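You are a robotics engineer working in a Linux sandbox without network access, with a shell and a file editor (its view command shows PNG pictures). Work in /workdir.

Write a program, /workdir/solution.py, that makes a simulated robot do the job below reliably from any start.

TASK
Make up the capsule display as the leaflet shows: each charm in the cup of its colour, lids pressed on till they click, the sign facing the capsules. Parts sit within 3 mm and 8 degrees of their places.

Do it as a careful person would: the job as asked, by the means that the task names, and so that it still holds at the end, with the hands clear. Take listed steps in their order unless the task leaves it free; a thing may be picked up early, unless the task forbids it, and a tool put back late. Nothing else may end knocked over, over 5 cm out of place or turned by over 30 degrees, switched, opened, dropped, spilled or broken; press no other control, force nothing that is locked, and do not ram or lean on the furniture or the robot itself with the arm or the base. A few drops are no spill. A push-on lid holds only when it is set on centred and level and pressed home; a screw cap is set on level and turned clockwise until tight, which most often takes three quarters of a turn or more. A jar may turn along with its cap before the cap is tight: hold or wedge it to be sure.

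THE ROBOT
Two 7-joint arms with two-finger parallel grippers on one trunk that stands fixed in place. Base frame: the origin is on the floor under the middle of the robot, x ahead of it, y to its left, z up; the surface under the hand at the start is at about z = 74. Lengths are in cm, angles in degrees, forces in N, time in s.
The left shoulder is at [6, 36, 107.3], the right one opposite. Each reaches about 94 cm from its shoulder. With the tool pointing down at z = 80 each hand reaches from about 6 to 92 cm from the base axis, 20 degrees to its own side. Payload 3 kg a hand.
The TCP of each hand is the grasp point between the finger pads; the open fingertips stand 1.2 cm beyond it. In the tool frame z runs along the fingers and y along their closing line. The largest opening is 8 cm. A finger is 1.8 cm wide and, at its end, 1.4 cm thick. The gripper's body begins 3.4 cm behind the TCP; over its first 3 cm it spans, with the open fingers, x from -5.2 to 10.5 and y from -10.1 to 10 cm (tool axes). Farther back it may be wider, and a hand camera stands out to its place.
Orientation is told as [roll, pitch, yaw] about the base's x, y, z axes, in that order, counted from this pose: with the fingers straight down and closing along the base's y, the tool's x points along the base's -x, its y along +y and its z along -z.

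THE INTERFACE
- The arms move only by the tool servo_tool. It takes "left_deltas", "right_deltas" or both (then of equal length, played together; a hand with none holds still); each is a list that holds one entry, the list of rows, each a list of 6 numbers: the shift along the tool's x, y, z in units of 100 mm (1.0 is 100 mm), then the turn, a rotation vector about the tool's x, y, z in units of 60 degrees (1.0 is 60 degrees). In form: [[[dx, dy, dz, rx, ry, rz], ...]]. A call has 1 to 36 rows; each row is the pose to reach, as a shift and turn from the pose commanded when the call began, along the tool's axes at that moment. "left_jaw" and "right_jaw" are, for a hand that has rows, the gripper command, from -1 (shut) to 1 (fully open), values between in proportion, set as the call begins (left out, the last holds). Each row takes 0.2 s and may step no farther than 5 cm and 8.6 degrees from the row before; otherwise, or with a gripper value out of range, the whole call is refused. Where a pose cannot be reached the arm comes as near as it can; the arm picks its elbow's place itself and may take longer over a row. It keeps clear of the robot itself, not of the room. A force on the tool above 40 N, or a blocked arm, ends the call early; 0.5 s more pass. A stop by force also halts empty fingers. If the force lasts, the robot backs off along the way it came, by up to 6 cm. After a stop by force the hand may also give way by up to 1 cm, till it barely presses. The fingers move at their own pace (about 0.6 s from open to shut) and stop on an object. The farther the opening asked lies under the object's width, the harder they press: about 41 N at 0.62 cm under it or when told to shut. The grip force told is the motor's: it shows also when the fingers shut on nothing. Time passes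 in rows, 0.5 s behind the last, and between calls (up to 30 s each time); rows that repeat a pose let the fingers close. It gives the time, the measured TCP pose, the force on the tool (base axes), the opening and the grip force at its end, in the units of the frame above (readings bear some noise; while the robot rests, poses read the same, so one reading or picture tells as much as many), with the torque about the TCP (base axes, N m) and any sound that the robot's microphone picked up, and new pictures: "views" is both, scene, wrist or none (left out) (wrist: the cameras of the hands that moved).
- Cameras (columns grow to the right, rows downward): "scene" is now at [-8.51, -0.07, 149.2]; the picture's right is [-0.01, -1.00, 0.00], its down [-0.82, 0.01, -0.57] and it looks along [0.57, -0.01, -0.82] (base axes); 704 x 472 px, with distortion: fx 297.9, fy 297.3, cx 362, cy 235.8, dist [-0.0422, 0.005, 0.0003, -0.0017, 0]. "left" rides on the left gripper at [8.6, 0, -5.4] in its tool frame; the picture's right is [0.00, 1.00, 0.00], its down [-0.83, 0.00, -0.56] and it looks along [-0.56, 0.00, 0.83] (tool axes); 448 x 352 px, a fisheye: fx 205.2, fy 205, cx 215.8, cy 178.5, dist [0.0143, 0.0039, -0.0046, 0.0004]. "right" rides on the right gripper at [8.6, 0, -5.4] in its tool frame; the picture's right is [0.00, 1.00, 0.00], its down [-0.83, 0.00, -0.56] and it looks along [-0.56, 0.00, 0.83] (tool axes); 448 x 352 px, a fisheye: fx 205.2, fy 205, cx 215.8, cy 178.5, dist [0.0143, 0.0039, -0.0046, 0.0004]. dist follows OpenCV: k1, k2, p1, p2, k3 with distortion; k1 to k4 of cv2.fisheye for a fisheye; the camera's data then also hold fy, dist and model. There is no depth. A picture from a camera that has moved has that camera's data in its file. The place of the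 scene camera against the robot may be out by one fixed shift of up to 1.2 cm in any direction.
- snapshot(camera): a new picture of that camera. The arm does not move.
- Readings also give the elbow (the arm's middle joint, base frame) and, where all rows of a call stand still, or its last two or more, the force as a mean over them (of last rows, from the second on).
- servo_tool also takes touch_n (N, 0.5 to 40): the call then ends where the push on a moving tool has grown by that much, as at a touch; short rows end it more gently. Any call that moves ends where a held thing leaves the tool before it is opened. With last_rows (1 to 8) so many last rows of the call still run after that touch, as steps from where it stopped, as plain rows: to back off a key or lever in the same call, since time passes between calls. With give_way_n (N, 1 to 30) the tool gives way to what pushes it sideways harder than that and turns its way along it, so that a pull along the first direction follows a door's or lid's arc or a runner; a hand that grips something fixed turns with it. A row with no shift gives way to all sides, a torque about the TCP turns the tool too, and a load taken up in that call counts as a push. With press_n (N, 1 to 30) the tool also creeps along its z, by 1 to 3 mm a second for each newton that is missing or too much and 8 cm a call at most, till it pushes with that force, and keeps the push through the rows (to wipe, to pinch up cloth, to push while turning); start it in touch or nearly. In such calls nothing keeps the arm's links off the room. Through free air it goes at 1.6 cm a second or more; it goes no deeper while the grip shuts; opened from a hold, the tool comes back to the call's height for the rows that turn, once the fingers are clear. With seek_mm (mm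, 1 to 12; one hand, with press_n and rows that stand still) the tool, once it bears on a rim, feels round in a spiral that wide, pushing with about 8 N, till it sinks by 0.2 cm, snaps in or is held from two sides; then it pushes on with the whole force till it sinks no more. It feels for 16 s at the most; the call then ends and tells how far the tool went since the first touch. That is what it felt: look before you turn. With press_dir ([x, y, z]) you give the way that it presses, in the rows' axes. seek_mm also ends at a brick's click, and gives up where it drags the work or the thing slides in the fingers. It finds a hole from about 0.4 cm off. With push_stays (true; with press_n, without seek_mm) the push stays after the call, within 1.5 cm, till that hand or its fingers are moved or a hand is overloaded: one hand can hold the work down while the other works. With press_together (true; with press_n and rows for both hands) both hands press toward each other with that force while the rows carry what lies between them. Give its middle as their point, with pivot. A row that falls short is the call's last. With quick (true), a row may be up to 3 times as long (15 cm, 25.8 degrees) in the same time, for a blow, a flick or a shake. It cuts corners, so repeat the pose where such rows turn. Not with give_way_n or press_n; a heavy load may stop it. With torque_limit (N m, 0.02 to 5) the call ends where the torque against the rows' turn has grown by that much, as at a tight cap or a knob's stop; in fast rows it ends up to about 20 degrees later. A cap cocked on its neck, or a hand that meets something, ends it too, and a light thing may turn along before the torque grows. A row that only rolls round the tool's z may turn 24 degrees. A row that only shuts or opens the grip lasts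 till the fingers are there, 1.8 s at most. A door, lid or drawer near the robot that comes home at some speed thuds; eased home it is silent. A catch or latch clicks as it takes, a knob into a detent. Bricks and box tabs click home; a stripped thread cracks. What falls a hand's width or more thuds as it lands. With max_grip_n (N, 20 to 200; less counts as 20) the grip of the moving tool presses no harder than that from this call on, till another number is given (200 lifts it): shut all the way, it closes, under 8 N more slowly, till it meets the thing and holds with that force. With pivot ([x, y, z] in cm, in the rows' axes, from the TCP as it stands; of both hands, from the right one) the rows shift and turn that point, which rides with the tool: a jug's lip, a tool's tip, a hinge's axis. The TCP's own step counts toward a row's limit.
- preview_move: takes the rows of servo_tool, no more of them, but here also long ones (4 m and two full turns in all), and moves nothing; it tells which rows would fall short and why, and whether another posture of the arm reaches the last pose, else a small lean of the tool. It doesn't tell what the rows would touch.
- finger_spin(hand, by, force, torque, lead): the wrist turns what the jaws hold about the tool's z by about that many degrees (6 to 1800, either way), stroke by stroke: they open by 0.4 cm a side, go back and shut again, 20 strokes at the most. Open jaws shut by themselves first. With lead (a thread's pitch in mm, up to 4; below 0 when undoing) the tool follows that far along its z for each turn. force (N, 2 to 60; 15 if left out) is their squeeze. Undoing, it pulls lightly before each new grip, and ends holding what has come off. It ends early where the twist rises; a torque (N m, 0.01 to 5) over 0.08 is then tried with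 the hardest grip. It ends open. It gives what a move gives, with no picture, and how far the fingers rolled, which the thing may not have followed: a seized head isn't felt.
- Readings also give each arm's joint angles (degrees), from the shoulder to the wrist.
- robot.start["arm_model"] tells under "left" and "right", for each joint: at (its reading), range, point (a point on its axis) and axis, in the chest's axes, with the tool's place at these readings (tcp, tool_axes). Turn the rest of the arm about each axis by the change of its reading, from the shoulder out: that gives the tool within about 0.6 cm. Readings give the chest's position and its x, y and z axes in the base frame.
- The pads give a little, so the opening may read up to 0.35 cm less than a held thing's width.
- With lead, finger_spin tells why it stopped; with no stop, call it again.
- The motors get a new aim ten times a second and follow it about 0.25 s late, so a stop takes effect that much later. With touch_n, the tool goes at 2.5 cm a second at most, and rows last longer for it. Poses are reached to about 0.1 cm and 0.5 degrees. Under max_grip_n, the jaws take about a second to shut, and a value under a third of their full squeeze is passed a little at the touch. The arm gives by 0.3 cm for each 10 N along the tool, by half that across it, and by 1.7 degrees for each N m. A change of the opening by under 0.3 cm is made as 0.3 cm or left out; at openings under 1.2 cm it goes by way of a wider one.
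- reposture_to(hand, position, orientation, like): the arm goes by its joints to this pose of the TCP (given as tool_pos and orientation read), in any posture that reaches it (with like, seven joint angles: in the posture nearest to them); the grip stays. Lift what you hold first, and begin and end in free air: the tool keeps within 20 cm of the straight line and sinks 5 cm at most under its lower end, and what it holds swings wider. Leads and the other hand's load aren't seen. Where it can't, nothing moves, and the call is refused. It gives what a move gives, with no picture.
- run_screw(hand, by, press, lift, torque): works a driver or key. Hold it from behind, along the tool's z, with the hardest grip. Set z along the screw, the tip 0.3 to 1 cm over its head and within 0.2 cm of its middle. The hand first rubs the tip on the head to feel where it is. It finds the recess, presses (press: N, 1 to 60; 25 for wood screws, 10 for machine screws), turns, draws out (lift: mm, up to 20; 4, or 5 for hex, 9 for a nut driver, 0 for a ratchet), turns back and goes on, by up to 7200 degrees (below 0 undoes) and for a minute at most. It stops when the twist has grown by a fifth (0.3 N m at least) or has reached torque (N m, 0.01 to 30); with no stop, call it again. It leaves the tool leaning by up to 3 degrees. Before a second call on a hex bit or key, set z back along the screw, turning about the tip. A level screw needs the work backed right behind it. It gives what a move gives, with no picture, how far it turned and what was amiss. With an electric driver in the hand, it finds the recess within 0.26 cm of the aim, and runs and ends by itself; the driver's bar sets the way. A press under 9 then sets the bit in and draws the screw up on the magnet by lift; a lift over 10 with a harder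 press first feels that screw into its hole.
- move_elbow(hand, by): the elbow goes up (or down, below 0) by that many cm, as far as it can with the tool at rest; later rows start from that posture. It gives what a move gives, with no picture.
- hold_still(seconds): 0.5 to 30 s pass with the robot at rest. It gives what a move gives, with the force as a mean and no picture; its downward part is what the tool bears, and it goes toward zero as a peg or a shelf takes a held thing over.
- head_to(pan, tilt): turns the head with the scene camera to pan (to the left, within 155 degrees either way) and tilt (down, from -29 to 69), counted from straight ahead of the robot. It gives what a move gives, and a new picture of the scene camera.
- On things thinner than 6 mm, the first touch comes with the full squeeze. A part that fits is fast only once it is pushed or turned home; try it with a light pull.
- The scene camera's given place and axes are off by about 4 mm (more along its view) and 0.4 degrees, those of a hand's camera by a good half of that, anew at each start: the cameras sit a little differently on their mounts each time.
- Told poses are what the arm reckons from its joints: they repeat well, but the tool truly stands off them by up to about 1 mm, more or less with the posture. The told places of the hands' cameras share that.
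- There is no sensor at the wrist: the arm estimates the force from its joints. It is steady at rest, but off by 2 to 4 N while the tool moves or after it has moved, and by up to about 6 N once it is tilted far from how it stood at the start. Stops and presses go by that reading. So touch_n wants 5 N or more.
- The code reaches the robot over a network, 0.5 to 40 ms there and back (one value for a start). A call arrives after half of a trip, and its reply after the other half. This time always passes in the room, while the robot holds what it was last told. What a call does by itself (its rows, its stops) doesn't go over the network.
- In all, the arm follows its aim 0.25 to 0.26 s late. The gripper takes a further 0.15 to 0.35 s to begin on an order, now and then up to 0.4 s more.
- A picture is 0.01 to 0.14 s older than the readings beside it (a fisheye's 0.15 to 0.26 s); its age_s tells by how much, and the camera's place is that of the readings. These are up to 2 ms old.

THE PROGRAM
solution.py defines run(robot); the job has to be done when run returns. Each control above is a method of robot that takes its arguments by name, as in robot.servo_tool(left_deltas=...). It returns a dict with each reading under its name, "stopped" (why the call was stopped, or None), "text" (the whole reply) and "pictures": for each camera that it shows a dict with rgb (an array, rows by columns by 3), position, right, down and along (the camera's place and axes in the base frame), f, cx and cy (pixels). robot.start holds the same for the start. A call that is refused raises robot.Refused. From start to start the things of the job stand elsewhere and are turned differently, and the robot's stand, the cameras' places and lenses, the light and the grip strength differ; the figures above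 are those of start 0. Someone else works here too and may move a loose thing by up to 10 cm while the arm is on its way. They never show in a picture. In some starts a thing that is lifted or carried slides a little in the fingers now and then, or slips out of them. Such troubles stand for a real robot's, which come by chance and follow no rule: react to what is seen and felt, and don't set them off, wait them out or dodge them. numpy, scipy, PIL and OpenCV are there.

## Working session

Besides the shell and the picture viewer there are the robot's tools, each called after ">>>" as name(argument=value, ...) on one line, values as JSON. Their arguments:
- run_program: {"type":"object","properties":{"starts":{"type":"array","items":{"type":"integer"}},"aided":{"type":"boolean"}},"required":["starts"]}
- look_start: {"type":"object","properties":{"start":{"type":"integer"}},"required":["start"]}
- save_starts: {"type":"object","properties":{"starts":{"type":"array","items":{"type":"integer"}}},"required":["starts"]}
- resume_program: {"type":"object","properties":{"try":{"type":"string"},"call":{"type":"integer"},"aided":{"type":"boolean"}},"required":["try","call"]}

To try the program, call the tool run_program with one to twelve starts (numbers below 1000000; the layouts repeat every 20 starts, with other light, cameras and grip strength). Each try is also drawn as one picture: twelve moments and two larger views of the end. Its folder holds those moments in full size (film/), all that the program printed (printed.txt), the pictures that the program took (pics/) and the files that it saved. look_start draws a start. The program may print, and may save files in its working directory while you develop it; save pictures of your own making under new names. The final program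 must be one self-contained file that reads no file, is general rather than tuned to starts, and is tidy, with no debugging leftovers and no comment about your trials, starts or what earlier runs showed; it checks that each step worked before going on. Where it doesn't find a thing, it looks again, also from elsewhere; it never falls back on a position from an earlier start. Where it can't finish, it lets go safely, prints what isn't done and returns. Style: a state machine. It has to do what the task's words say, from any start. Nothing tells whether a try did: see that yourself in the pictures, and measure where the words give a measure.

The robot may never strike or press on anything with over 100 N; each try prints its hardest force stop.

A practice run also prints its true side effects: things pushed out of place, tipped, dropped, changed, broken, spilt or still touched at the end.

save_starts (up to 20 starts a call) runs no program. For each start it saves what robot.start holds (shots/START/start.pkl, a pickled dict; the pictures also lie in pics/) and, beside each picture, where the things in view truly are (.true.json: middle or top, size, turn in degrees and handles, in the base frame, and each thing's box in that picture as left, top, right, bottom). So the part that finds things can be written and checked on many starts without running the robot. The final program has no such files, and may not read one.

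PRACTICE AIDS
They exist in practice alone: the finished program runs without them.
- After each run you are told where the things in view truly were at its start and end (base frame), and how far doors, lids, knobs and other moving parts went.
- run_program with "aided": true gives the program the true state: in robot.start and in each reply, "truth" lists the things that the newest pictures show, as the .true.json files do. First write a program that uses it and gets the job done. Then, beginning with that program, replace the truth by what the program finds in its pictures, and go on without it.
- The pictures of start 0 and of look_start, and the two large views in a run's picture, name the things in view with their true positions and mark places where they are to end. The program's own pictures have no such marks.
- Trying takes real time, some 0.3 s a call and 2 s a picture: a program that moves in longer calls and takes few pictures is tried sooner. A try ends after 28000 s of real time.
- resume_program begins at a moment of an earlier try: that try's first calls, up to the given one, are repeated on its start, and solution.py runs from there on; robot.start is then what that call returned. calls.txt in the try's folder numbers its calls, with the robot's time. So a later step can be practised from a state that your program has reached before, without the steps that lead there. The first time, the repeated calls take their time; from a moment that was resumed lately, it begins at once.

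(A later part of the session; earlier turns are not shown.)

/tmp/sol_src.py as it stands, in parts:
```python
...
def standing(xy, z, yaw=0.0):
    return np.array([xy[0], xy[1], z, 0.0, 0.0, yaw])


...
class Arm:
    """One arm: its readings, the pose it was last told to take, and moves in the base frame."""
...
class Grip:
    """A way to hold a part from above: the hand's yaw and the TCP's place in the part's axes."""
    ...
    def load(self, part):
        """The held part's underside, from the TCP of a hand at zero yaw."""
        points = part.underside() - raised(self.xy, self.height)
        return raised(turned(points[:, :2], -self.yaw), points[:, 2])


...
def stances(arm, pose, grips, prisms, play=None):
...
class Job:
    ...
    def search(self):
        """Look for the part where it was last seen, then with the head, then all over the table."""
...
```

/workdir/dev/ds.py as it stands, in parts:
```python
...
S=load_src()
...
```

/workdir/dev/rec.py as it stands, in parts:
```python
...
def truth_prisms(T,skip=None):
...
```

View /workdir/v/a.png

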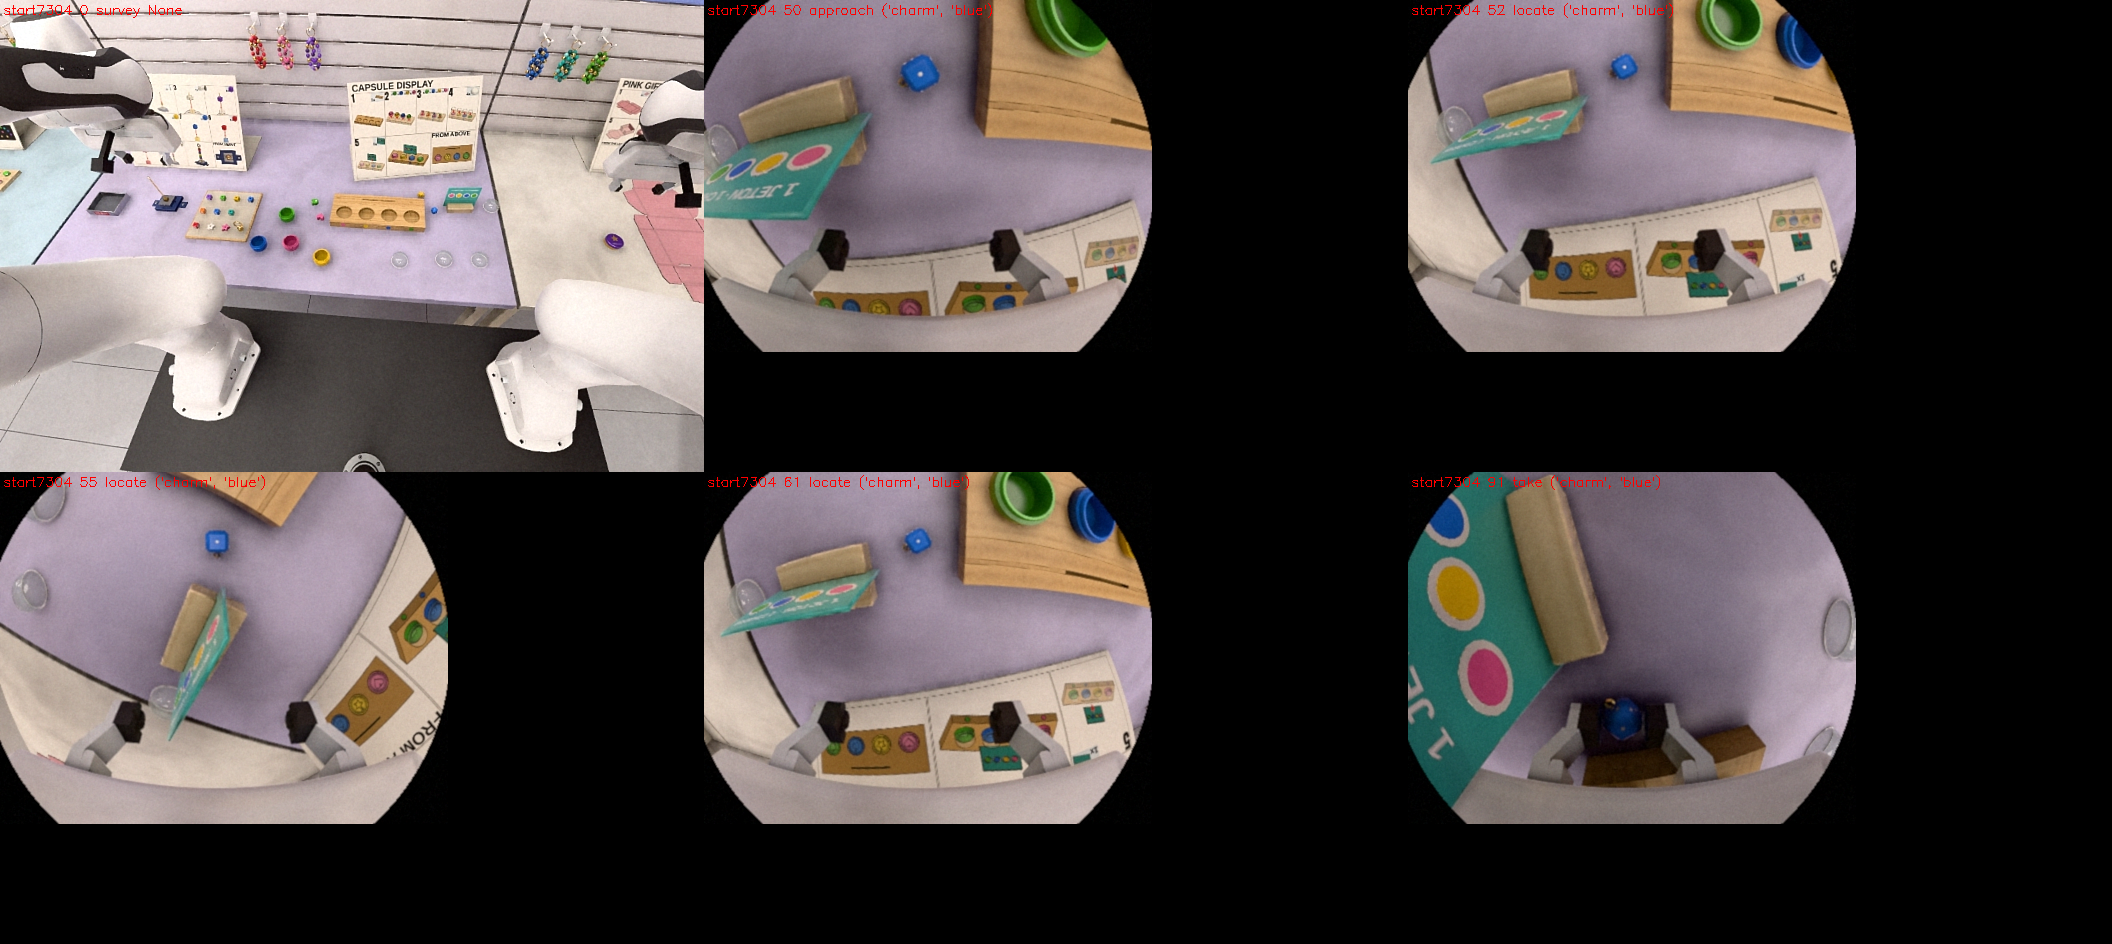

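```bash
cd /workdir && cat src/e_room.py; sed -n 1,130p src/g_bench.py
```

```text
# ---------------------------------------------------------------------------- clearance
@dataclass
class Prism:
    """An upright obstacle: a rectangle with rounded corners; with a rise, a ramp up along its y."""
    xy: np.ndarray
    top: float
    yaw: float = 0.0
    half: tuple = (0.0, 0.0)
    radius: float = 0.0
    rise: float = 0.0

    def distance(self, xy):
        beyond = np.abs(turned(np.asarray(xy) - self.xy, -self.yaw)) - self.half
        return np.linalg.norm(np.maximum(beyond, 0), axis=-1) + np.minimum(beyond.max(-1), 0) - self.radius

    def corners(self, margin):
        half = np.array(self.half) + self.radius + margin
        xy = self.xy + turned(half * [(1, 1), (1, -1), (-1, -1), (-1, 1)], self.yaw)
        return np.vstack([raised(xy, TABLE_Z), raised(xy, self.top_at(xy, margin))])

    def height(self, xy, margin):
        return np.where(self.distance(xy) <= margin, self.top_at(xy, margin), TABLE_Z)

    def top_at(self, xy, margin):
        into = turned(xy - self.xy, -self.yaw)[..., 1] + self.half[1] + margin
        return np.minimum(self.top, TABLE_Z + self.rise * into) if self.rise else self.top


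class Relief:
    """The height of the table and of what stands on it, everything widened by a margin."""
    CELL, CORNER, SHAPE = 0.2, np.array([0.0, -90.0]), np.array([600, 900])

    def __init__(self, prisms, margin):
        self.map = np.full(self.SHAPE, TABLE_Z, np.float32)
        for prism in prisms:
            span = np.hypot(*prism.half) + prism.radius + margin + self.CELL
            (i0, j0), (i1, j1) = self._cell(prism.xy - span), self._cell(prism.xy + span)
            xy = np.moveaxis(np.mgrid[i0:i1, j0:j1], 0, -1) * self.CELL + self.CORNER
            self.map[i0:i1, j0:j1] = np.maximum(self.map[i0:i1, j0:j1], prism.height(xy, margin))

    def _cell(self, xy):
        return np.clip(np.rint((xy - self.CORNER) / self.CELL).astype(int), 0, self.SHAPE - 1)

    def at(self, xy):
        cell = self._cell(np.asarray(xy, float))
        return self.map[cell[..., 0], cell[..., 1]]

    def lowest(self, shape, xy, yaw):
        """The lowest height of the TCP at which a hand of this shape stays clear."""
        return (self.at(spread(shape, xy, yaw)) - shape[:, 2]).max(-1)


def spread(shape, xy, yaw):
    return np.asarray(xy, float)[..., None, :] + turned(shape[:, :2], np.asarray(yaw, float)[..., None])


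def hand_shape(width, pitch=0.0):
    """Points on the underside of a hand at zero yaw, from its TCP."""
    half, across = width / 2, (-0.9, 0.0, 0.9)
    finger = np.vstack([grid(across, half + np.array([0.0, 0.7, 1.4]), TIP), grid(across, [half + 1.8], -0.9),
                        grid(across, [half + 2.2], -1.5), grid((-1.1, 0.0, 1.1), [half + 2.6], -2.0)])
    body = [grid(np.linspace(-2.2, 2.2, n), np.linspace(-10.2, 10.2, 18), z) for n, z in ((5, -3.4), (2, -7.0))]
    plug = [grid((-5.2, -4.1, -3.0), (-1.8, -0.6, 0.6, 1.8), z) for z in (-4.1, -7.0)]
    camera = grid(np.linspace(3.0, 11.0, 8), (-1.8, -0.6, 0.6, 1.8), -4.4)
    wrist = [raised(circle(6.0, 16), z) for z in (-9.5, -15.0, -22.0)]
    return np.vstack([finger, finger * (1, -1, 1), *body, *plug, camera, *wrist]) @ tool_axes(0.0, pitch).T


def room_left(prisms, shape, xy, yaw, z):
    """The level distance, up to ROOM, between a hand and whatever reaches up to it."""
    points, level = spread(shape, xy, yaw), z + shape[:, 2] - 0.25
    room = np.full(points.shape[:-2], ROOM if level.min() > TABLE_Z - 0.15 else -1.0)
    for prism in prisms:
        low = level < prism.top
        if low.any() and prism.distance(xy).min() < 25.0:
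            gap = prism.distance(points[..., low, :])
            if prism.rise:
                gap = np.maximum(gap, (level[low] - prism.top_at(points[..., low, :], 0.0)) / prism.rise)
            room = np.minimum(room, gap.min(-1))
    return room


# ---------------------------------------------------------------------------- what is known of the table
@dataclass(eq=False)
class Part:
    """A loose part, where it was last seen, by how much that may be out, and how it lies."""
    kind: str
    colour: str
    xy: np.ndarray
    yaw: float = 0.0
    z: float = TABLE_Z
    doubt: float = 0.0
    lie: str = "upright"        # or "inverted", "tipped" (a quarter turn over) or "askew"
    slid: bool = False          # whether it has slid down in the fingers that hold it

    @property
    def pose(self):
        return standing(self.xy, self.z, self.yaw)

    @property
    def radius(self):
        return {"sign": SIGN_HALF[0], "charm": 1.3}.get(self.kind, LID_R)

    @property
    def height(self):
        if self.lie in ("tipped", "askew") and self.kind != "sign":
            return 2.0 * self.radius
        return {"cup": CUP_H, "lid": LID_H, "sign": SIGN_H}.get(self.kind, 1.7 if self.colour == "blue" else 1.3)

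    def prism(self):
        if self.kind == "sign":
            return Prism(self.xy, self.z + SIGN_H, self.yaw, SIGN_HALF, self.doubt + 0.15)
        return Prism(self.xy, self.z + self.height, radius=self.radius + self.doubt)

    def underside(self):
        """Points round the part's foot in its own axes, as low as they may get in the hand."""
        low = -SAG[self.kind] - 1.5 * (self.lie == "askew") - 5.0 * self.slid
        if self.kind == "sign":
            return grid(np.linspace(-5, 5, 9), [0.0], low)
        return raised(np.vstack([circle(self.radius, 12), [(0, 0)]]), low)


class Bench:
    """The block, what is already in it, the loose parts and all that must not be touched."""

    def __init__(self):
        self.block = self.rest = self.top = None
        self.fixtures, self.loose, self.placed = [], [], set()
        self.block_lost = False

    def seat(self, kind, colour):
        """The pose in which a part is to end, z at its foot."""
        if kind == "sign":
            return standing(placed(np.array([0, SLOT_Y, 0]), self.block), SLOT_Z, self.block[5])
        return standing(placed(raised(well_place(colour), 0.0), self.block), SEAT_Z[kind], self.block[5])

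    def contents(self, but=None):
        """What is in the block, apart from the capsule of one colour."""
        seats = [(kind, colour, self.seat(kind, colour)) for kind, colour in sorted(self.placed) if colour != but]
        return [Part(kind, colour, pose[:2], pose[5], pose[2]).prism() for kind, colour, pose in seats]

    def block_prism(self):
        return Prism(self.block[:2], BLOCK_Z, self.block[5], BLOCK_HALF)

    def furniture(self):
        return self.fixtures + self.stands()

    def stands(self):
        """The block and the sign's rest, as far as they are known."""
        return ([] if self.block is None else [self.block_prism()]) + [self.rest] * (self.rest is not None)

    def prisms(self, without=None, but=None):
        return self.furniture() + self.contents(but) + [part.prism() for part in self.loose if part is not without]

    def find(self, kind, colour):
        """The loose parts that may be the one wanted, likeliest first."""
        parts = [part for part in self.loose if part.kind == kind and part.colour in (colour, None)]
        return sorted(parts, key=lambda part: part.doubt + np.linalg.norm(part.xy - self.block[:2]) / 15.0)

    def on_table(self, xy, margin=4.0):
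        plan, inset = self.top
        return plan.at(inset, np.asarray(xy, float)) > margin

    def note_table(self, view):
        """Take the table's extent and the things of other work from a view of the head."""
        plan = Plan(view, TABLE_Z)
        bare = plan.opened(plan.table & (plan.light > 0.72 * np.median(plan.light[plan.table])), 0.7)
        bare |= covered(plan, self.stands())
        top = plan.hull(max(plan.blobs(plan.grown(bare, 0.5), 1.0), key=plan.area))
        self.top = plan, plan.CELL * ndimage.distance_transform_edt(top)
        self.fixtures, self.loose = spot_leaflets(view, self.block[:2]) + spot_trays(view), []
        self.note(view)

    def note_sign(self, view, doubt):
        if ("sign", "teal") in self.placed:
            return
        known = self.find("sign", "teal")
        sign = spot_sign(view, self.fixtures)
        if sign and not (known and np.linalg.norm(sign.xy - known[0].xy) < 2.5):
            sign.z, sign.doubt = TABLE_Z + REST_SEAT, doubt
            self.loose = [part for part in self.loose if part.kind != "sign"] + [sign]
            self.rest = Prism(sign.xy, TABLE_Z + REST_H, sign.yaw, REST_HALF, doubt)

    def note(self, view):
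        """Bring the loose parts up to date: forget those whose place is bare, and add what shows."""
        self.note_sign(view, 0.8)
        plan = Plan(view, TABLE_Z + 1.1)
        bare = plan.table & (plan.greyness < 0.035)
        self.loose = [part for part in self.loose if part.kind == "sign"
                      or not plan.at(bare, part.xy + np.vstack([circle(0.4, 6), circle(0.8 + part.doubt, 12)])).all()]
        signs = [part.prism() for part in self.find("sign", "teal")]
        for new in spot_parts(plan, self.furniture() + self.contents() + signs):
            new.doubt = 1.0 if view.tool is None else 0.2 + 0.5 * float(plan.at(plan.slant, new.xy))
            if np.linalg.norm(new.xy - self.block[:2]) > KIT_RADIUS or not self.on_table(new.xy, 0.7 * new.radius):
                continue
            same = [old for old in self.loose if old.colour == new.colour and np.linalg.norm(old.xy - new.xy) < 2.8]
            if not any(old.doubt < new.doubt and np.linalg.norm(old.xy - new.xy) < 0.5 + new.doubt for old in same):
                self.loose = [old for old in self.loose if old not in same] + [new]

    def note_stray(self, view, kind, colour):
        """Look for a fallen part on the block."""
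        signs = [part.prism() for part in self.find("sign", "teal")]
        stray = spot_stray(view, self.block_prism(), self.contents() + signs, kind, colour)
        if stray:
            self.take_off(stray)
            self.loose.append(stray)

    def take_off(self, part):
        """Forget a part, with whatever else was noted for it."""
        self.loose = [other for other in self.loose if np.linalg.norm(other.xy - part.xy) > part.radius
```

```bash
cd /workdir/dev && cat ds.py base.py 2>/dev/null | head -80; cat t_cramp.py; cat ../src/f_arm.py
```

```text
import pickle,glob,sys,os,time
import numpy as np, cv2
def load_src(*names):
    g={}
    src=''.join(open(f).read() for f in sorted(glob.glob('/workdir/src/*.py')))
    import types
    m=types.ModuleType('sol'); sys.modules['sol']=m
    open('/tmp/sol_src.py','w').write(src)
    exec(compile(src,'/tmp/sol_src.py','exec'),m.__dict__)
    return m
S=load_src()
def mkview(l):
    if l['cam']=='scene': return S.View(l['pic'])
    st=l['state'];h=l['cam']
    R=S.Rotation.from_euler('xyz',st[h+'_orientation'],degrees=True).as_matrix()@S.TOOL_DOWN
    return S.View(l['pic'],(np.array(st[h+'_tool_pos']),R,st[h+'_grip_width']))
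def logs(pat): return {os.path.basename(os.path.dirname(f)):pickle.load(open(f,'rb')) for f in sorted(glob.glob(f'/workdir/runs/{pat}/log.pkl'))}
def sheet(ims,cols,path,labels=None):
    h=max(i.shape[0] for i in ims);w=max(i.shape[1] for i in ims); out=[]
    for k,i in enumerate(ims):
        if i.ndim==2: i=np.dstack([i]*3)
        o=np.zeros((h,w,3),np.uint8); o[:i.shape[0],:i.shape[1]]=np.clip(i,0,255)
        if labels: cv2.putText(o,str(labels[k]),(3,14),0,0.45,(255,0,0),1)
        out.append(o)
    while len(out)%cols: out.append(out[0]*0)
    cv2.imwrite(path,np.vstack([np.hstack(out[k:k+cols]) for k in range(0,len(out),cols)])[...,::-1])
def crop(v,P,r,sc):
    c=v.project(P); M=np.array([[sc,0,(r-c[0])*sc],[0,sc,(r-c[1])*sc]],float)
    return cv2.warpAffine(v.rgb,M,(int(2*r*sc),int(2*r*sc)),flags=cv2.INTER_CUBIC), (lambda uv:(np.asarray(uv)-c+r)*sc)
def starts():
    out={}
    for s in range(20):
        st=pickle.load(open(f'/workdir/shots/{s}/start.pkl','rb'))
        import json
        f=glob.glob(f'/workdir/shots/{s}/**/*scene*.true.json',recursive=True)[0]
        T=json.load(open(f)); out[s]=(st,T)
    return out
def draw(v,im,P,col,closed=True,sc=1,off=(0,0)):
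    cv2.polylines(im,[np.rint(((v.project(P)-off)+0.5)*sc*8-4).astype(np.int32)],closed,col,1,cv2.LINE_AA,3)
def calib(log,hand,verbose=False):
    ls=[l for l in log if l['cam']==hand and l['tag'] in('block','high')]; vs=[mkview(l) for l in ls]
    tb=[t for t in log[0]['truth'] if 'block' in t['name']][0]
    m=np.zeros(6); pose=S.standing(np.array(tb['centre'][:2])+[0.5,-0.5],74,tb['yaw']+1)
    pose,q=S.fit(vs,S.block_solid(),pose,(0,1,5),(20,12))
    pose,q=S.fit(vs,S.block_solid(),pose,(0,1,5),(10,6,3,2),mount=m)
    return m,pose,q,vs,tb
def overlay(v,solid,pose,sc=2,reach=2,box=None):
    im=cv2.resize(np.clip(v.rgb*(150/np.median(v.rgb)),0,255).astype(np.uint8),None,fx=sc,fy=sc,interpolation=cv2.INTER_CUBIC)
    e=S.trace(v,solid,pose,reach); uv=v.project(S.placed(e[:,:3],pose)); d=e[:,5]-(uv*e[:,3:5]).sum(1)
    for p,n,dd,w in zip(uv,e[:,3:5],d,e[:,6]):
        cv2.circle(im,tuple(np.rint(((p+.5)*sc-.5)*4).astype(int)),3,(255,0,0) if abs(dd)>0.9 else (0,0,0) if w<0.2 else (0,255,255),-1,cv2.LINE_AA,2)
    if box:
        c=v.project(S.placed(solid.rings.mean((0,1)),pose))*sc; M=np.array([[1,0,box*sc-c[0]],[0,1,box*sc-c[1]]])
        im=cv2.warpAffine(im,np.rint(M),(2*box*sc,2*box*sc))
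    return im
import re
def mounts(name):
    M=pickle.load(open('/workdir/dev/mounts.pkl','rb'))
    if (name,'left') in M: return {h:M[name,h] for h in('left','right')}
    f=f'/workdir/runs/{name}/debug.txt'
    txt=open(f if os.path.exists(f) else f'/workdir/runs/{name}/printed.txt').read()
    ms=re.findall(r'calib .*\] \[([-0-9. e]+)\]',txt)
    return dict(zip(('left','right'),[np.array(m.split(),float) for m in ms]))
def nadirs(pat,word,far=2.5):
    "views with a thing whose name holds word (on the table) nearly under the camera"
    out=[]
    for f in sorted(glob.glob(f'/workdir/runs/{pat}/log.pkl')):
        name=f.split('/')[-2]; log=pickle.load(open(f,'rb')); M=mounts(name)
        for k,l in enumerate(log):
            if l['cam']=='scene' or not l['truth'] or l['cam'] not in M: continue
            for t in l['truth']:
                if word in t['name'] and t['foot_top_z'][0]<74.1 and np.linalg.norm(np.array(t['centre'][:2])-l['pic']['position'][:2])<far and l['pic']['position'][2]<94:
                    v=mkview(l).remount(M[l['cam']])
                    if v.shows(S.raised(t['centre'][:2]+S.circle(2.6,12),75)).all(): out.append((f'{name[4:]}:{k}',v,t))
    return out
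import math, pickle
import numpy as np, cv2
from scipy.spatial.transform import Rotation as Rot

R_DOWN = np.diag([-1.0, 1.0, -1.0])
import pickle,numpy as np,glob,sys
for f in sorted(glob.glob(f'/workdir/runs/{sys.argv[1]}/calls.pkl')):
    st,C=pickle.load(open(f,'rb')); last=-9; s=''
    for k,(n,kw,r) in enumerate(C):
        for h,g in(('left',1),('right',-1)):
            if h+'_deltas' in kw:
                p=np.array(r[h+'_tool_pos']); sp=np.hypot(p[0]-6,p[1]-36*g); J=np.round(r[h+'_joint angles']).astype(int).tolist()
                if sp<float(sys.argv[2]) and (k>last+1 or 'max_grip_n' in kw): print(f.split('/')[-2][9:],k,h[0],round(sp,1),round(p[2],1),J)
                elif k==last+1 and sp>=float(sys.argv[2]): print('     then',round(sp,1),J)
                if sp<float(sys.argv[2]): last=k
        if n=='snapshot' and last==k-1: last=k


# ---------------------------------------------------------------------------- the arms
class Setback(Exception):
    """A step did not go as planned."""


class Arm:
    """One arm: its readings, the pose it was last told to take, and moves in the base frame."""

    def __init__(self, robot, side, readings):
        self.robot, self.side, self.readings = robot, side, readings
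        model = robot.start["arm_model"][side]
        chest = np.array(readings["chest position"], float)
        self.shoulder = (chest + np.array(model["point"][0]) @ np.array(readings["chest axes"]))[:2]
        self.handed = -np.sign(model["axis"][-1][2])
        self.wrist_range = np.sort(-self.handed * np.array(model["range"][-1], float))
        self.aim = self.pos, self.axes
        self.mount = np.zeros(6)
        self.sign = np.sign(self.shoulder[1])
        self.home = np.array(HOME) * (1, self.sign, 1)
        self.heard = ""
        self.stuck = False         # whether a move has ended at the end of a joint
        self.grip = None           # how the hand holds a part, while it does
        self.offset = 0.0          # how far along its x the hand was off the grip's place when it shut

    def reading(self, name):
        return self.readings[f"{self.side}_{name}"]

    @property
    def pos(self):
        return np.array(self.reading("tool_pos"), float)

    @property
    def axes(self):
        return Rotation.from_euler("xyz", self.reading("orientation"), degrees=True).as_matrix() @ TOOL_DOWN

    @property
    def width(self):
        return float(self.reading("grip_width"))

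    @property
    def yaw(self):
        """The yaw aimed at, counted on past a half turn as the wrist joint has it."""
        closing = self.aim[1][:, 1]
        yaw = math.degrees(math.atan2(-closing[0], closing[1]))
        by_joint = self.bearing(self.pos[:2]) - self.handed * self.reading("joint angles")[-1]
        return float(by_joint + wrap(yaw - by_joint))

    @property
    def pitch(self):
        return math.degrees(math.asin(np.clip(self.aim[1][2, 0], -1, 1)))

    @property
    def holding(self):
        return self.grip is not None and self.width > 0.5 * self.grip.width

    @property
    def rolled(self):
        """Whether the hand points sideways."""
        return self.aim[1][2, 2] > -0.7

    @property
    def twisted(self):
        """Whether the elbow has wandered out of the arm's upright plane."""
        joints = self.reading("joint angles")
        return max(abs(joints[2]), abs(joints[4])) > 25.0

    def bearing(self, xy):
        d = np.asarray(xy) - self.shoulder
        return np.degrees(np.arctan2(d[..., 1], d[..., 0]))

    def span(self, xy):
        return np.linalg.norm(np.asarray(xy) - self.shoulder, axis=-1)

    def at_span(self, xy, least, most):
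        """The nearest places that lie within these distances of the shoulder."""
        return self.shoulder + heading(self.bearing(xy)) * np.clip(self.span(xy), least, most)[..., None]

    def reaches(self, xy, spare=0.0):
        """Whether the hand can work here without meeting the other arm at its home."""
        mirrored = np.asarray(xy) * (1, -1)
        other = np.minimum(self.span(mirrored), np.linalg.norm(mirrored - self.home[:2], axis=-1))
        return (np.minimum(self.span(xy), other) >= REACH[0] + spare) & (self.span(xy) <= REACH[1] - spare)

    def strain(self, xy):
        return 0.03 * np.maximum(self.span(xy) - 62.0, 0.0) + 0.1 * np.maximum(CRAMPED - self.span(xy), 0.0)

    def turns_to(self, xy, yaw, spare=10.0):
        twist, spare = yaw - self.bearing(xy), spare + 60.0 * (self.span(xy) < CRAMPED - 2.0)
        return (twist >= self.wrist_range[0] + spare) & (twist <= self.wrist_range[1] - spare)

    def yaws_like(self, xy, yaw):
        """The ways of the wrist to give the hand this yaw at this place."""
        return [y for y in wrap(yaw) + np.array([-360, 0, 360]) if self.reaches(xy) and self.turns_to(xy, y)]

    def facing(self, back, level=1.0):
        """The pose that points level at the other hand, this far back from where they meet."""
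        axes = spin([-90.0 * self.sign * level, 0, 0]) @ tool_axes(45.0 * self.sign)
        return MEETING + (0.0, self.sign * back, 0.0), axes

    def follow(self, poses, step=4.5, turn=8.0, hold=0, width=None, **options):
        """Go through the poses (place, axes) on straight lines; tell whether an expected touch ended the move."""
        rows, (pos, axes) = [], self.aim
        for goal, goal_axes in poses:
            shift = np.asarray(goal, float) - pos
            twist = Rotation.from_matrix(goal_axes @ axes.T).as_rotvec(degrees=True)
            count = max(1, math.ceil(max(np.linalg.norm(shift) / step, np.linalg.norm(twist) / turn) - 1e-6))
            rows += [(pos + shift * k / count, spin(twist * k / count) @ axes) for k in range(1, count + 1)]
            pos, axes = rows[-1]
        rows += rows[-1:] * hold
        if width is not None:
            options[f"{self.side}_jaw"] = float(np.clip(width / 4.0 - 1.0, -1.0, 1.0))
        return any(self._play(rows[first:first + 36], options) for first in range(0, len(rows), 36))

    def _play(self, rows, options):
        pos, axes = self.aim
        deltas = [[*(axes.T @ (p - pos) / 10.0), *(Rotation.from_matrix(axes.T @ a).as_rotvec(degrees=True) / 60.0)]
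                  for p, a in rows]
        reply = self.robot.servo_tool(**{f"{self.side}_deltas": [np.array(deltas).tolist()]}, **options)
        self._take(reply, *rows[-1])
        stopped = reply["stopped"] or ""
        if "as was asked" in stopped or "seek_mm" in options:
            return True
        self.stuck = "out of reach" in reply["text"] and np.linalg.norm(rows[-1][0] - self.pos) > 0.3
        if stopped or self.stuck:
            raise Setback(stopped or "the arm fell short")
        return False

    def _take(self, reply, pos, axes):
        """Take in a reply. Where the arm is not where it was aimed, it has been given a new aim."""
        self.readings.update(reply)
        self.heard += str(reply.get("heard", ""))
        astray = Rotation.from_matrix(axes.T @ self.axes).magnitude() > math.radians(1.2)
        self.aim = np.where(np.abs(pos - self.pos) > 0.14, self.pos, pos), self.axes if astray else axes

    def straighten(self):
        """At home, bring the joints back to their plain posture."""
        reply = self.robot.reposture_to(hand=self.side, position=self.home.tolist(), orientation=[0.0, 0.0, 0.0],
                                        like=HOME_JOINTS)
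        self._take(reply, self.home, TOOL_DOWN)

    def unwind(self):
        """Work a stuck arm up into free air, leaning a wrist that has flipped over, and straighten it from there."""
        for _ in range(6):
            xy, flipped = self.pos[:2], abs(self.reading("joint angles")[4]) > 90.0
            outward = heading(self.bearing(xy))
            if self.pos[2] < CRUISE_Z + 8.0:
                with suppress(Setback):
                    self.go(self.pos + raised(np.clip(45.0 - self.span(xy), -3.0, 3.0) * outward, 3.0),
                            spin(raised(turned(outward, -90.0), 0.0) * 7.0 * flipped) @ self.axes)
        self.straighten()

    def go(self, pos, axes=None, **options):
        return self.follow([(pos, self.aim[1] if axes is None else axes)], **options)

    def shift(self, by, **options):
        return self.go(self.aim[0] + by, **options)

    def sink(self, pos):
        """Go down to a place, or till something is touched; on the way the servo's side error is taken out."""
        for z in np.linspace(self.aim[0][2], pos[2], 4)[1:]:
            if self.go(raised(self.aim[0][:2] + pos[:2] - self.pos[:2], z), step=0.2, hold=1, touch_n=6.0):
                break

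    def stay(self, rows, **options):
        return self.follow([self.aim], hold=rows - 1, **options)

    def look(self):
        picture = self.robot.snapshot(camera=self.side)["pictures"][self.side]
        return View(picture, (self.pos, self.axes, self.width)).remount(self.mount)

    def way(self, corners, yaw, spacing):
        """Places and yaws at even steps along a broken line; the wrist turns evenly on the way."""
        corners = np.array([self.aim[0][:2], *corners])
        run = np.r_[0, np.cumsum(np.linalg.norm(np.diff(corners, axis=0), axis=1) + 1e-6)]
        share = np.linspace(0, 1, 2 + int(max(run[-1] / spacing, abs(yaw - self.yaw) / 7.0)))
        xy = np.column_stack([np.interp(share * run[-1], run, corners[:, k]) for k in (0, 1)])
        xy = self.at_span(xy, min(CRAMPED, *self.span(corners[[0, -1]])), np.inf)
        twists = np.array([self.yaw, yaw]) - self.bearing(corners[[0, -1]])
        return xy, self.bearing(xy) + np.interp(share, (0, 1), twists)

    def travel(self, corners, yaw, z, relief, shape, floor, spacing, pitch=0.0, **options):
        """Rise, follow a broken line just above the relief but no lower than floor, and sink to z."""
        xy, yaws = self.way(corners, yaw, spacing)
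        heights = ndimage.maximum_filter1d(np.maximum(relief.lowest(shape, xy, yaws) + CLEAR, floor), 3)
        heights = np.maximum(heights, np.minimum(np.linspace(self.aim[0][2], z, len(xy)), max(self.aim[0][2], z)))
        steps = np.arange(len(xy))
        heights = (heights - spacing * np.abs(steps[:, None] - steps)).max(1)
        pitches = np.linspace(self.pitch, pitch, len(xy))
        poses = [(raised(*place), tool_axes(*turn)) for place, turn in zip(zip(xy, heights), zip(yaws, pitches))]
        poses = poses[:1] + poses + poses[-1:] + [(raised(xy[-1], z), poses[-1][1])]
        return self.follow(poses, step=1.45 * spacing, hold=1, **options)
```

```bash
cd /workdir && grep -h "    move " runs/0[23]*/debug.txt | python -c "
import sys,re
R=[]
for l in sys.stdin:
    m=re.search(r'move (\w+) (\w+) Grip\((.*?play=[\d.]+)\) (\S+) (\S+) (\S+) (\S+)',l)
    if m: R.append((float(m[5]),float(m[7]),m[1],m[3]))
print(len(R))
for r in sorted(R)[:45]: print(r)
print(sorted(r[1] for r in R)[:20])
"; grep -l "move upright.* -0\.[0-9]* " runs/0[23]*/debug.txt
```

```text
599
(-0.77, 1.75, 'upright', 'yaw=90, xy=(0, 0), height=2.1, width=1.7, force=20.0, penalty=0.0, pitch=0.0, play=1.5')
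(-0.75, 1.75, 'upright', 'yaw=90, xy=(0, 0), height=2.1, width=1.7, force=20.0, penalty=0.0, pitch=0.0, play=1.5')
(-0.75, 1.75, 'upright', 'yaw=90, xy=(0, 0), height=2.1, width=1.7, force=20.0, penalty=0.0, pitch=0.0, play=1.5')
(-0.75, 1.75, 'upright', 'yaw=90, xy=(0, 0), height=2.1, width=1.7, force=20.0, penalty=0.0, pitch=0.0, play=1.5')
(-0.74, 1.75, 'upright', 'yaw=90, xy=(0, 0), height=2.1, width=1.7, force=20.0, penalty=0.0, pitch=0.0, play=1.5')
(-0.5, 2.0, 'upright', 'yaw=140, xy=(0, 0), height=1.75, width=2.4, force=20.0, penalty=0.3, pitch=0, play=1.1')
(-0.49, 2.0, 'upright', 'yaw=140, xy=(0, 0), height=1.75, width=2.4, force=20.0, penalty=0.3, pitch=0, play=1.1')
(-0.38, 2.0, 'upright', 'yaw=230, xy=(0, 0), height=1.75, width=2.4, force=20.0, penalty=0.55, pitch=-15, play=1.1')
(-0.34, 2.0, 'upright', 'yaw=230, xy=(0, 0), height=1.75, width=2.4, force=20.0, penalty=0.55, pitch=-15, play=1.1')
(-0.32, 2.0, 'upright', 'yaw=150, xy=(0, 0), height=1.75, width=2.4, force=20.0, penalty=0.55, pitch=-15, play=1.1')
(-0.3, 2.0, 'upright', 'yaw=150, xy=(0, 0), height=1.75, width=2.4, force=20.0, penalty=0.55, pitch=-15, play=1.1')
(-0.3, 2.0, 'upright', 'yaw=150, xy=(0, 0), height=1.75, width=2.4, force=20.0, penalty=0.55, pitch=-15, play=1.1')
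(-0.29, 2.0, 'upright', 'yaw=150, xy=(0, 0), height=1.75, width=2.4, force=20.0, penalty=0.55, pitch=-15, play=1.1')
(-0.28, 2.0, 'upright', 'yaw=150, xy=(0, 0), height=1.75, width=2.4, force=20.0, penalty=0.55, pitch=-15, play=1.1')
(-0.28, 2.0, 'upright', 'yaw=150, xy=(0, 0), height=1.75, width=2.4, force=20.0, penalty=0.55, pitch=-15, play=1.1')
(-0.14, 2.0, 'upright', 'yaw=230, xy=(0, 0), height=1.75, width=2.4, force=20.0, penalty=0.6, pitch=18, play=1.1')
(-0.13, 2.0, 'upright', 'yaw=230, xy=(0, 0), height=1.75, width=2.4, force=20.0, penalty=0.6, pitch=18, play=1.1')
(0.1, 1.13, 'upright', 'yaw=310, xy=(0, 0), height=1.45, width=4.7, force=30.0, penalty=0.0, pitch=0.0, play=1.5')
(0.11, 2.0, 'upright', 'yaw=80, xy=(0, 0), height=1.75, width=2.4, force=20.0, penalty=0.3, pitch=0, play=1.1')
(0.16, 2.0, 'askew', 'yaw=40, xy=(0, 0), height=1.5, width=4.7, force=20.0, penalty=0.3, pitch=0, play=1.1')
(0.43, 0.44, 'upright', 'yaw=330, xy=(0, 0), height=1.45, width=4.7, force=30.0, penalty=0.0, pitch=0.0, play=1.5')
(0.48, 0.65, 'upright', 'yaw=0, xy=(0, 0), height=2.7, width=4.7, force=20.0, penalty=0.0, pitch=0.0, play=1.5')
(0.48, 1.13, 'upright', 'yaw=20, xy=(0, 0), height=1.45, width=4.7, force=30.0, penalty=0.0, pitch=0.0, play=1.5')
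(0.48, 1.13, 'upright', 'yaw=20, xy=(0, 0), height=1.45, width=4.7, force=30.0, penalty=0.0, pitch=0.0, play=1.5')
(0.49, 2.0, 'askew', 'yaw=30, xy=(0, 0), height=1.5, width=4.7, force=20.0, penalty=0.3, pitch=0, play=1.1')
(0.49, 2.0, 'askew', 'yaw=300, xy=(0, 0), height=1.5, width=4.7, force=20.0, penalty=0.3, pitch=0, play=1.1')
(0.5, 2.0, 'askew', 'yaw=40, xy=(0, 0), height=1.5, width=4.7, force=20.0, penalty=0.3, pitch=0, play=1.1')
(0.72, 1.13, 'upright', 'yaw=320, xy=(0, 0), height=1.45, width=4.7, force=30.0, penalty=0.0, pitch=0.0, play=1.5')
(0.76, 2.0, 'upright', 'yaw=330, xy=(0, 0), height=1.75, width=2.4, force=20.0, penalty=0.3, pitch=0, play=1.1')
(0.84, 2.0, 'upright', 'yaw=80, xy=(0, 0), height=1.45, width=4.7, force=30.0, penalty=0.0, pitch=0.0, play=1.5')
(0.86, 0.91, 'upright', 'yaw=50, xy=(0, 0), height=1.45, width=4.7, force=30.0, penalty=0.0, pitch=0.0, play=1.5')
(0.9, 2.0, 'upright', 'yaw=20, xy=(0, 0), height=1.75, width=2.4, force=20.0, penalty=0.6, pitch=18, play=1.1')
(0.9, 2.0, 'upright', 'yaw=320, xy=(0, 0), height=1.75, width=2.4, force=20.0, penalty=0.3, pitch=0, play=1.1')
(0.9, 2.0, 'upright', 'yaw=70, xy=(0, 0), height=1.75, width=2.4, force=20.0, penalty=0.3, pitch=0, play=1.1')
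(0.92, 2.0, 'upright', 'yaw=0, xy=(0, 0), height=2.1, width=1.7, force=20.0, penalty=0.0, pitch=0.0, play=1.5')
(0.92, 2.0, 'upright', 'yaw=252, xy=array([-0.11,  0.04]), height=1.9, width=2.26, force=20.0, penalty=0.0, pitch=0.0, play=1.5')
(0.93, 2.0, 'upright', 'yaw=324, xy=array([-0.07, -0.1 ]), height=1.9, width=2.26, force=20.0, penalty=0.0, pitch=0.0, play=1.5')
(0.93, 2.0, 'upright', 'yaw=324, xy=array([-0.07, -0.1 ]), height=1.9, width=2.26, force=20.0, penalty=0.0, pitch=0.0, play=1.5')
(0.95, 2.0, 'upright', 'yaw=0, xy=(0, 0), height=2.1, width=1.7, force=20.0, penalty=0.0, pitch=0.0, play=1.5')
(0.96, 2.0, 'upright', 'yaw=70, xy=(0, 0), height=1.75, width=2.4, force=20.0, penalty=0.3, pitch=0, play=1.1')
(1.02, 2.0, 'upright', 'yaw=324, xy=array([-0.07, -0.1 ]), height=1.9, width=2.26, force=20.0, penalty=0.0, pitch=0.0, play=1.5')
(1.03, 2.0, 'upright', 'yaw=70, xy=(0, 0), height=1.45, width=4.7, force=30.0, penalty=0.0, pitch=0.0, play=1.5')
(1.06, 2.0, 'upright', 'yaw=60, xy=(0, 0), height=1.75, width=2.4, force=20.0, penalty=0.3, pitch=0, play=1.1')
(1.07, 1.6, 'upright', 'yaw=270, xy=(0, 0.1), height=1.9, width=2.0, force=20.0, penalty=0.0, pitch=0.0, play=1.5')
(1.08, 1.13, 'upright', 'yaw=40, xy=(0, 0), height=1.45, width=4.7, force=30.0, penalty=0.0, pitch=0.0, play=1.5')
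[0.44, 0.65, 0.91, 1.03, 1.13, 1.13, 1.13, 1.13, 1.13, 1.13, 1.22, 1.22, 1.23, 1.28, 1.28, 1.6, 1.6, 1.6, 1.6, 1.6]
runs/025_start10/debug.txt
runs/025_start11/debug.txt
runs/025_start14/debug.txt
runs/025_start15/debug.txt
runs/025_start16/debug.txt
runs/025_start17/debug.txt
runs/025_start2/debug.txt
runs/025_start4/debug.txt
runs/025_start5/debug.txt
runs/025_start8/debug.txt
runs/030_start100/debug.txt
runs/030_start101/debug.txt
runs/030_start103/debug.txt
runs/030_start105/debug.txt
runs/030_start106/debug.txt
runs/030_start107/debug.txt
runs/030_start109/debug.txt
runs/030_start111/debug.txt
runs/030_start116/debug.txt
runs/030_start118/debug.txt
runs/030_start119/debug.txt
runs/032_start4/debug.txt
runs/033_start202/debug.txt
runs/033_start203/debug.txt
runs/033_start205/debug.txt
runs/033_start207/debug.txt
runs/033_start208/debug.txt
runs/033_start216/debug.txt
runs/033_start2655/debug.txt
runs/033_start6097/debug.txt
runs/033_start7304/debug.txt
runs/033_start9451/debug.txt
runs/033_start9610/debug.txt
```

```bash
cd /workdir/dev && cat > t_tight.py <<'E'
from ds import *
np.set_printoptions(precision=2,suppress=True,linewidth=250)
S.DBG=lambda *a:None
exec(open('rec.py').read(),S.__dict__)
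log=pickle.load(open('/workdir/runs/033_start7304/log.pkl','rb'))
T=log[49]['truth']; d=[t for t in T if 'dice' in t['name']][0]
P=S.truth_prisms(T,d)
st=pickle.load(open('/workdir/runs/033_start7304/calls.pkl','rb'))[0]
class R: start=st
arms=[S.Arm(R,s,dict(st)) for s in S.HANDS]
pose=S.standing(d['centre'],74,d['yaw'])
for doubt in (0,0.3,0.8):
  for p in P:
    if p.half==S.SIGN_HALF: p.radius=doubt+0.15
    if p.half==S.REST_HALF: p.radius=doubt
  for h in (1.75,2.1):
    print('doubt',doubt,'h',h)
    for pitch in (-45,-30,-15,0,10,18,27,36,45):
        G=[S.Grip(y,(0,0),h,2.4,20,0,pitch,1.1) for y in range(0,360,5)]
        F=[f for a in arms for f in S.stances(a,pose,G,P)]
        F.sort(key=lambda f:-f.room)
        print('  ',pitch,[(f.arm.side[0],round(f.yaw),round(f.room,2)) for f in F[:5]])
E
python t_tight.py
```

```text
doubt 0 h 1.75
   -45 [('l', 29, -1.0), ('l', 34, -1.0), ('l', 39, -1.0), ('l', 44, -1.0), ('l', 49, -1.0)]
   -30 [('l', -151, -1.0), ('l', -146, -1.0), ('l', -16, -1.0), ('l', -11, -1.0), ('l', 24, -1.0)]
   -15 [('l', -101, 0.77), ('l', -106, 0.74), ('l', -111, 0.52), ('l', -96, 0.49), ('l', -116, 0.32)]
   0 [('l', -96, 0.38), ('r', 84, 0.38), ('l', -91, 0.22), ('r', 89, 0.22), ('l', -116, 0.17)]
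   10 [('r', 79, 0.67), ('r', 84, 0.57), ('r', 74, 0.42), ('r', 89, 0.26), ('l', -91, 0.24)]
   18 [('r', 79, 0.69), ('r', 84, 0.47), ('r', 74, 0.4), ('l', -91, 0.24), ('r', 89, 0.23)]
   27 [('r', 79, 0.48), ('r', 84, 0.46), ('l', -91, 0.15), ('r', 89, 0.13), ('r', 74, 0.05)]
   36 [('l', -26, -0.16), ('r', -26, -0.16), ('l', -111, -0.18), ('l', -116, -0.19), ('l', -21, -0.22)]
   45 [('l', -106, -0.24), ('l', -116, -0.26), ('l', -121, -0.28), ('l', -111, -0.3), ('l', -126, -0.4)]
doubt 0 h 2.1
   -45 [('l', 19, -1.0), ('l', 24, -1.0), ('l', 29, -1.0), ('l', 34, -1.0), ('l', 39, -1.0)]
   -30 [('l', 59, -0.14), ('r', 59, -0.14), ('r', 64, -0.14), ('l', -206, -0.15), ('r', 154, -0.15)]
   -15 [('l', -101, 0.77), ('l', -106, 0.74), ('l', -111, 0.52), ('l', -96, 0.49), ('l', -116, 0.32)]
   0 [('l', -96, 0.38), ('r', 84, 0.38), ('l', -91, 0.22), ('r', 89, 0.22), ('l', -116, 0.17)]
   10 [('r', 79, 0.67), ('r', 84, 0.57), ('r', 74, 0.42), ('r', 89, 0.26), ('l', -91, 0.24)]
   18 [('r', 74, 0.75), ('r', 79, 0.69), ('r', 69, 0.49), ('r', 84, 0.47), ('r', 89, 0.29)]
   27 [('r', 79, 0.48), ('r', 84, 0.46), ('l', -91, 0.15), ('r', 89, 0.13), ('r', 74, 0.05)]
   36 [('l', -26, -0.16), ('r', -26, -0.16), ('l', -111, -0.18), ('l', -116, -0.19), ('l', -21, -0.22)]
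   45 [('l', -156, -0.18), ('r', 204, -0.18), ('l', -21, -0.2), ('r', -21, -0.2), ('l', -141, -0.2)]
doubt 0.3 h 1.75
   -45 [('l', 29, -1.0), ('l', 34, -1.0), ('l', 44, -1.0), ('l', 49, -1.0), ('l', 54, -1.0)]
   -30 [('l', -151, -1.0), ('l', -146, -1.0), ('l', -16, -1.0), ('l', -11, -1.0), ('l', 24, -1.0)]
   -15 [('l', -101, 0.47), ('l', -106, 0.44), ('l', -111, 0.22), ('l', -96, 0.19), ('l', -116, 0.02)]
   0 [('l', -96, 0.08), ('r', 84, 0.08), ('l', -91, -0.08), ('r', 89, -0.08), ('l', -116, -0.13)]
   10 [('r', 79, 0.37), ('r', 84, 0.27), ('r', 74, 0.12), ('r', 89, -0.04), ('l', -91, -0.06)]
   18 [('r', 74, 0.4), ('r', 79, 0.39), ('r', 84, 0.17), ('r', 89, -0.01), ('l', -91, -0.06)]
   27 [('r', 79, 0.42), ('r', 84, 0.16), ('r', 74, 0.05), ('r', 89, -0.04), ('l', -91, -0.15)]
   36 [('l', -26, -0.33), ('r', -26, -0.33), ('l', -111, -0.48), ('l', -116, -0.49), ('l', -21, -0.52)]
   45 [('l', -106, -0.54), ('l', -116, -0.56), ('l', -121, -0.58), ('l', -111, -0.6), ('l', -126, -0.7)]
doubt 0.3 h 2.1
   -45 [('l', 19, -1.0), ('l', 24, -1.0), ('l', 29, -1.0), ('l', 34, -1.0), ('l', 39, -1.0)]
   -30 [('l', -141, -0.42), ('r', 219, -0.42), ('l', 59, -0.44), ('r', 59, -0.44), ('r', 64, -0.44)]
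   -15 [('l', -101, 0.47), ('l', -106, 0.44), ('l', -111, 0.22), ('l', -96, 0.19), ('l', -116, 0.02)]
   0 [('l', -96, 0.08), ('r', 84, 0.08), ('l', -11, 0.04), ('l', -191, 0.04), ('r', -11, 0.04)]
   10 [('r', 79, 0.37), ('r', 84, 0.27), ('l', -181, 0.14), ('r', 179, 0.14), ('r', 74, 0.12)]
   18 [('r', 74, 0.45), ('r', 79, 0.39), ('r', 69, 0.19), ('r', 84, 0.17), ('r', 89, -0.01)]
   27 [('r', 79, 0.42), ('r', 84, 0.16), ('r', 74, 0.05), ('r', 89, -0.04), ('l', -91, -0.15)]
   36 [('l', -26, -0.33), ('r', -26, -0.33), ('l', -196, -0.46), ('r', 164, -0.46), ('l', 9, -0.48)]
   45 [('l', -156, -0.47), ('r', 204, -0.47), ('l', -21, -0.5), ('r', -21, -0.5), ('l', -141, -0.5)]
doubt 0.8 h 1.75
   -45 [('r', 74, -1.04), ('r', 64, -1.06), ('l', 29, -1.07), ('r', 29, -1.07), ('l', -206, -1.08)]
   -30 [('l', -146, -1.0), ('l', -16, -1.0), ('l', -11, -1.0), ('l', 59, -1.0), ('l', -216, -1.0)]
   -15 [('l', -101, -0.03), ('l', -106, -0.06), ('l', -1, -0.27), ('r', -1, -0.27), ('l', -111, -0.28)]
   0 [('l', -11, -0.39), ('l', -191, -0.39), ('r', -11, -0.39), ('r', 169, -0.39), ('l', -96, -0.42)]
   10 [('r', 79, -0.13), ('r', 84, -0.23), ('l', -186, -0.34), ('r', 174, -0.34), ('l', -181, -0.35)]
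   18 [('r', 74, -0.05), ('r', 79, -0.11), ('r', 69, -0.31), ('r', 84, -0.33), ('l', -191, -0.4)]
   27 [('r', 79, -0.08), ('r', 74, -0.17), ('r', 84, -0.34), ('r', 89, -0.54), ('r', 69, -0.55)]
   36 [('l', -26, -0.83), ('r', -26, -0.83), ('l', -111, -0.98), ('l', -116, -0.99), ('l', -21, -1.02)]
   45 [('l', -106, -1.04), ('l', -116, -1.06), ('l', -151, -1.07), ('r', 209, -1.07), ('l', -121, -1.08)]
doubt 0.8 h 2.1
   -45 [('l', 19, -1.0), ('l', 24, -1.0), ('r', 19, -1.0), ('r', 24, -1.0), ('l', -201, -1.0)]
   -30 [('l', -16, -0.57), ('r', -16, -0.57), ('l', -11, -0.57), ('r', -11, -0.57), ('l', -136, -0.89)]
   -15 [('l', -101, -0.03), ('l', -106, -0.06), ('l', -1, -0.27), ('r', -1, -0.27), ('l', -111, -0.28)]
   0 [('l', -11, -0.39), ('l', -191, -0.39), ('r', -11, -0.39), ('r', 169, -0.39), ('l', -96, -0.42)]
   10 [('l', -186, -0.07), ('r', 174, -0.07), ('r', 79, -0.13), ('r', 84, -0.23), ('l', -191, -0.24)]
   18 [('r', 74, -0.05), ('r', 79, -0.11), ('l', -181, -0.27), ('r', 179, -0.27), ('l', -176, -0.27)]
   27 [('r', 79, -0.08), ('r', 74, -0.17), ('r', 84, -0.34), ('l', -191, -0.47), ('r', 169, -0.47)]
   36 [('l', -196, -0.46), ('r', 164, -0.46), ('l', -191, -0.75), ('r', 169, -0.75), ('r', 159, -0.75)]
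   45 [('l', -161, -0.74), ('r', 199, -0.74), ('l', -156, -0.97), ('r', 204, -0.97), ('l', -21, -1.0)]
```

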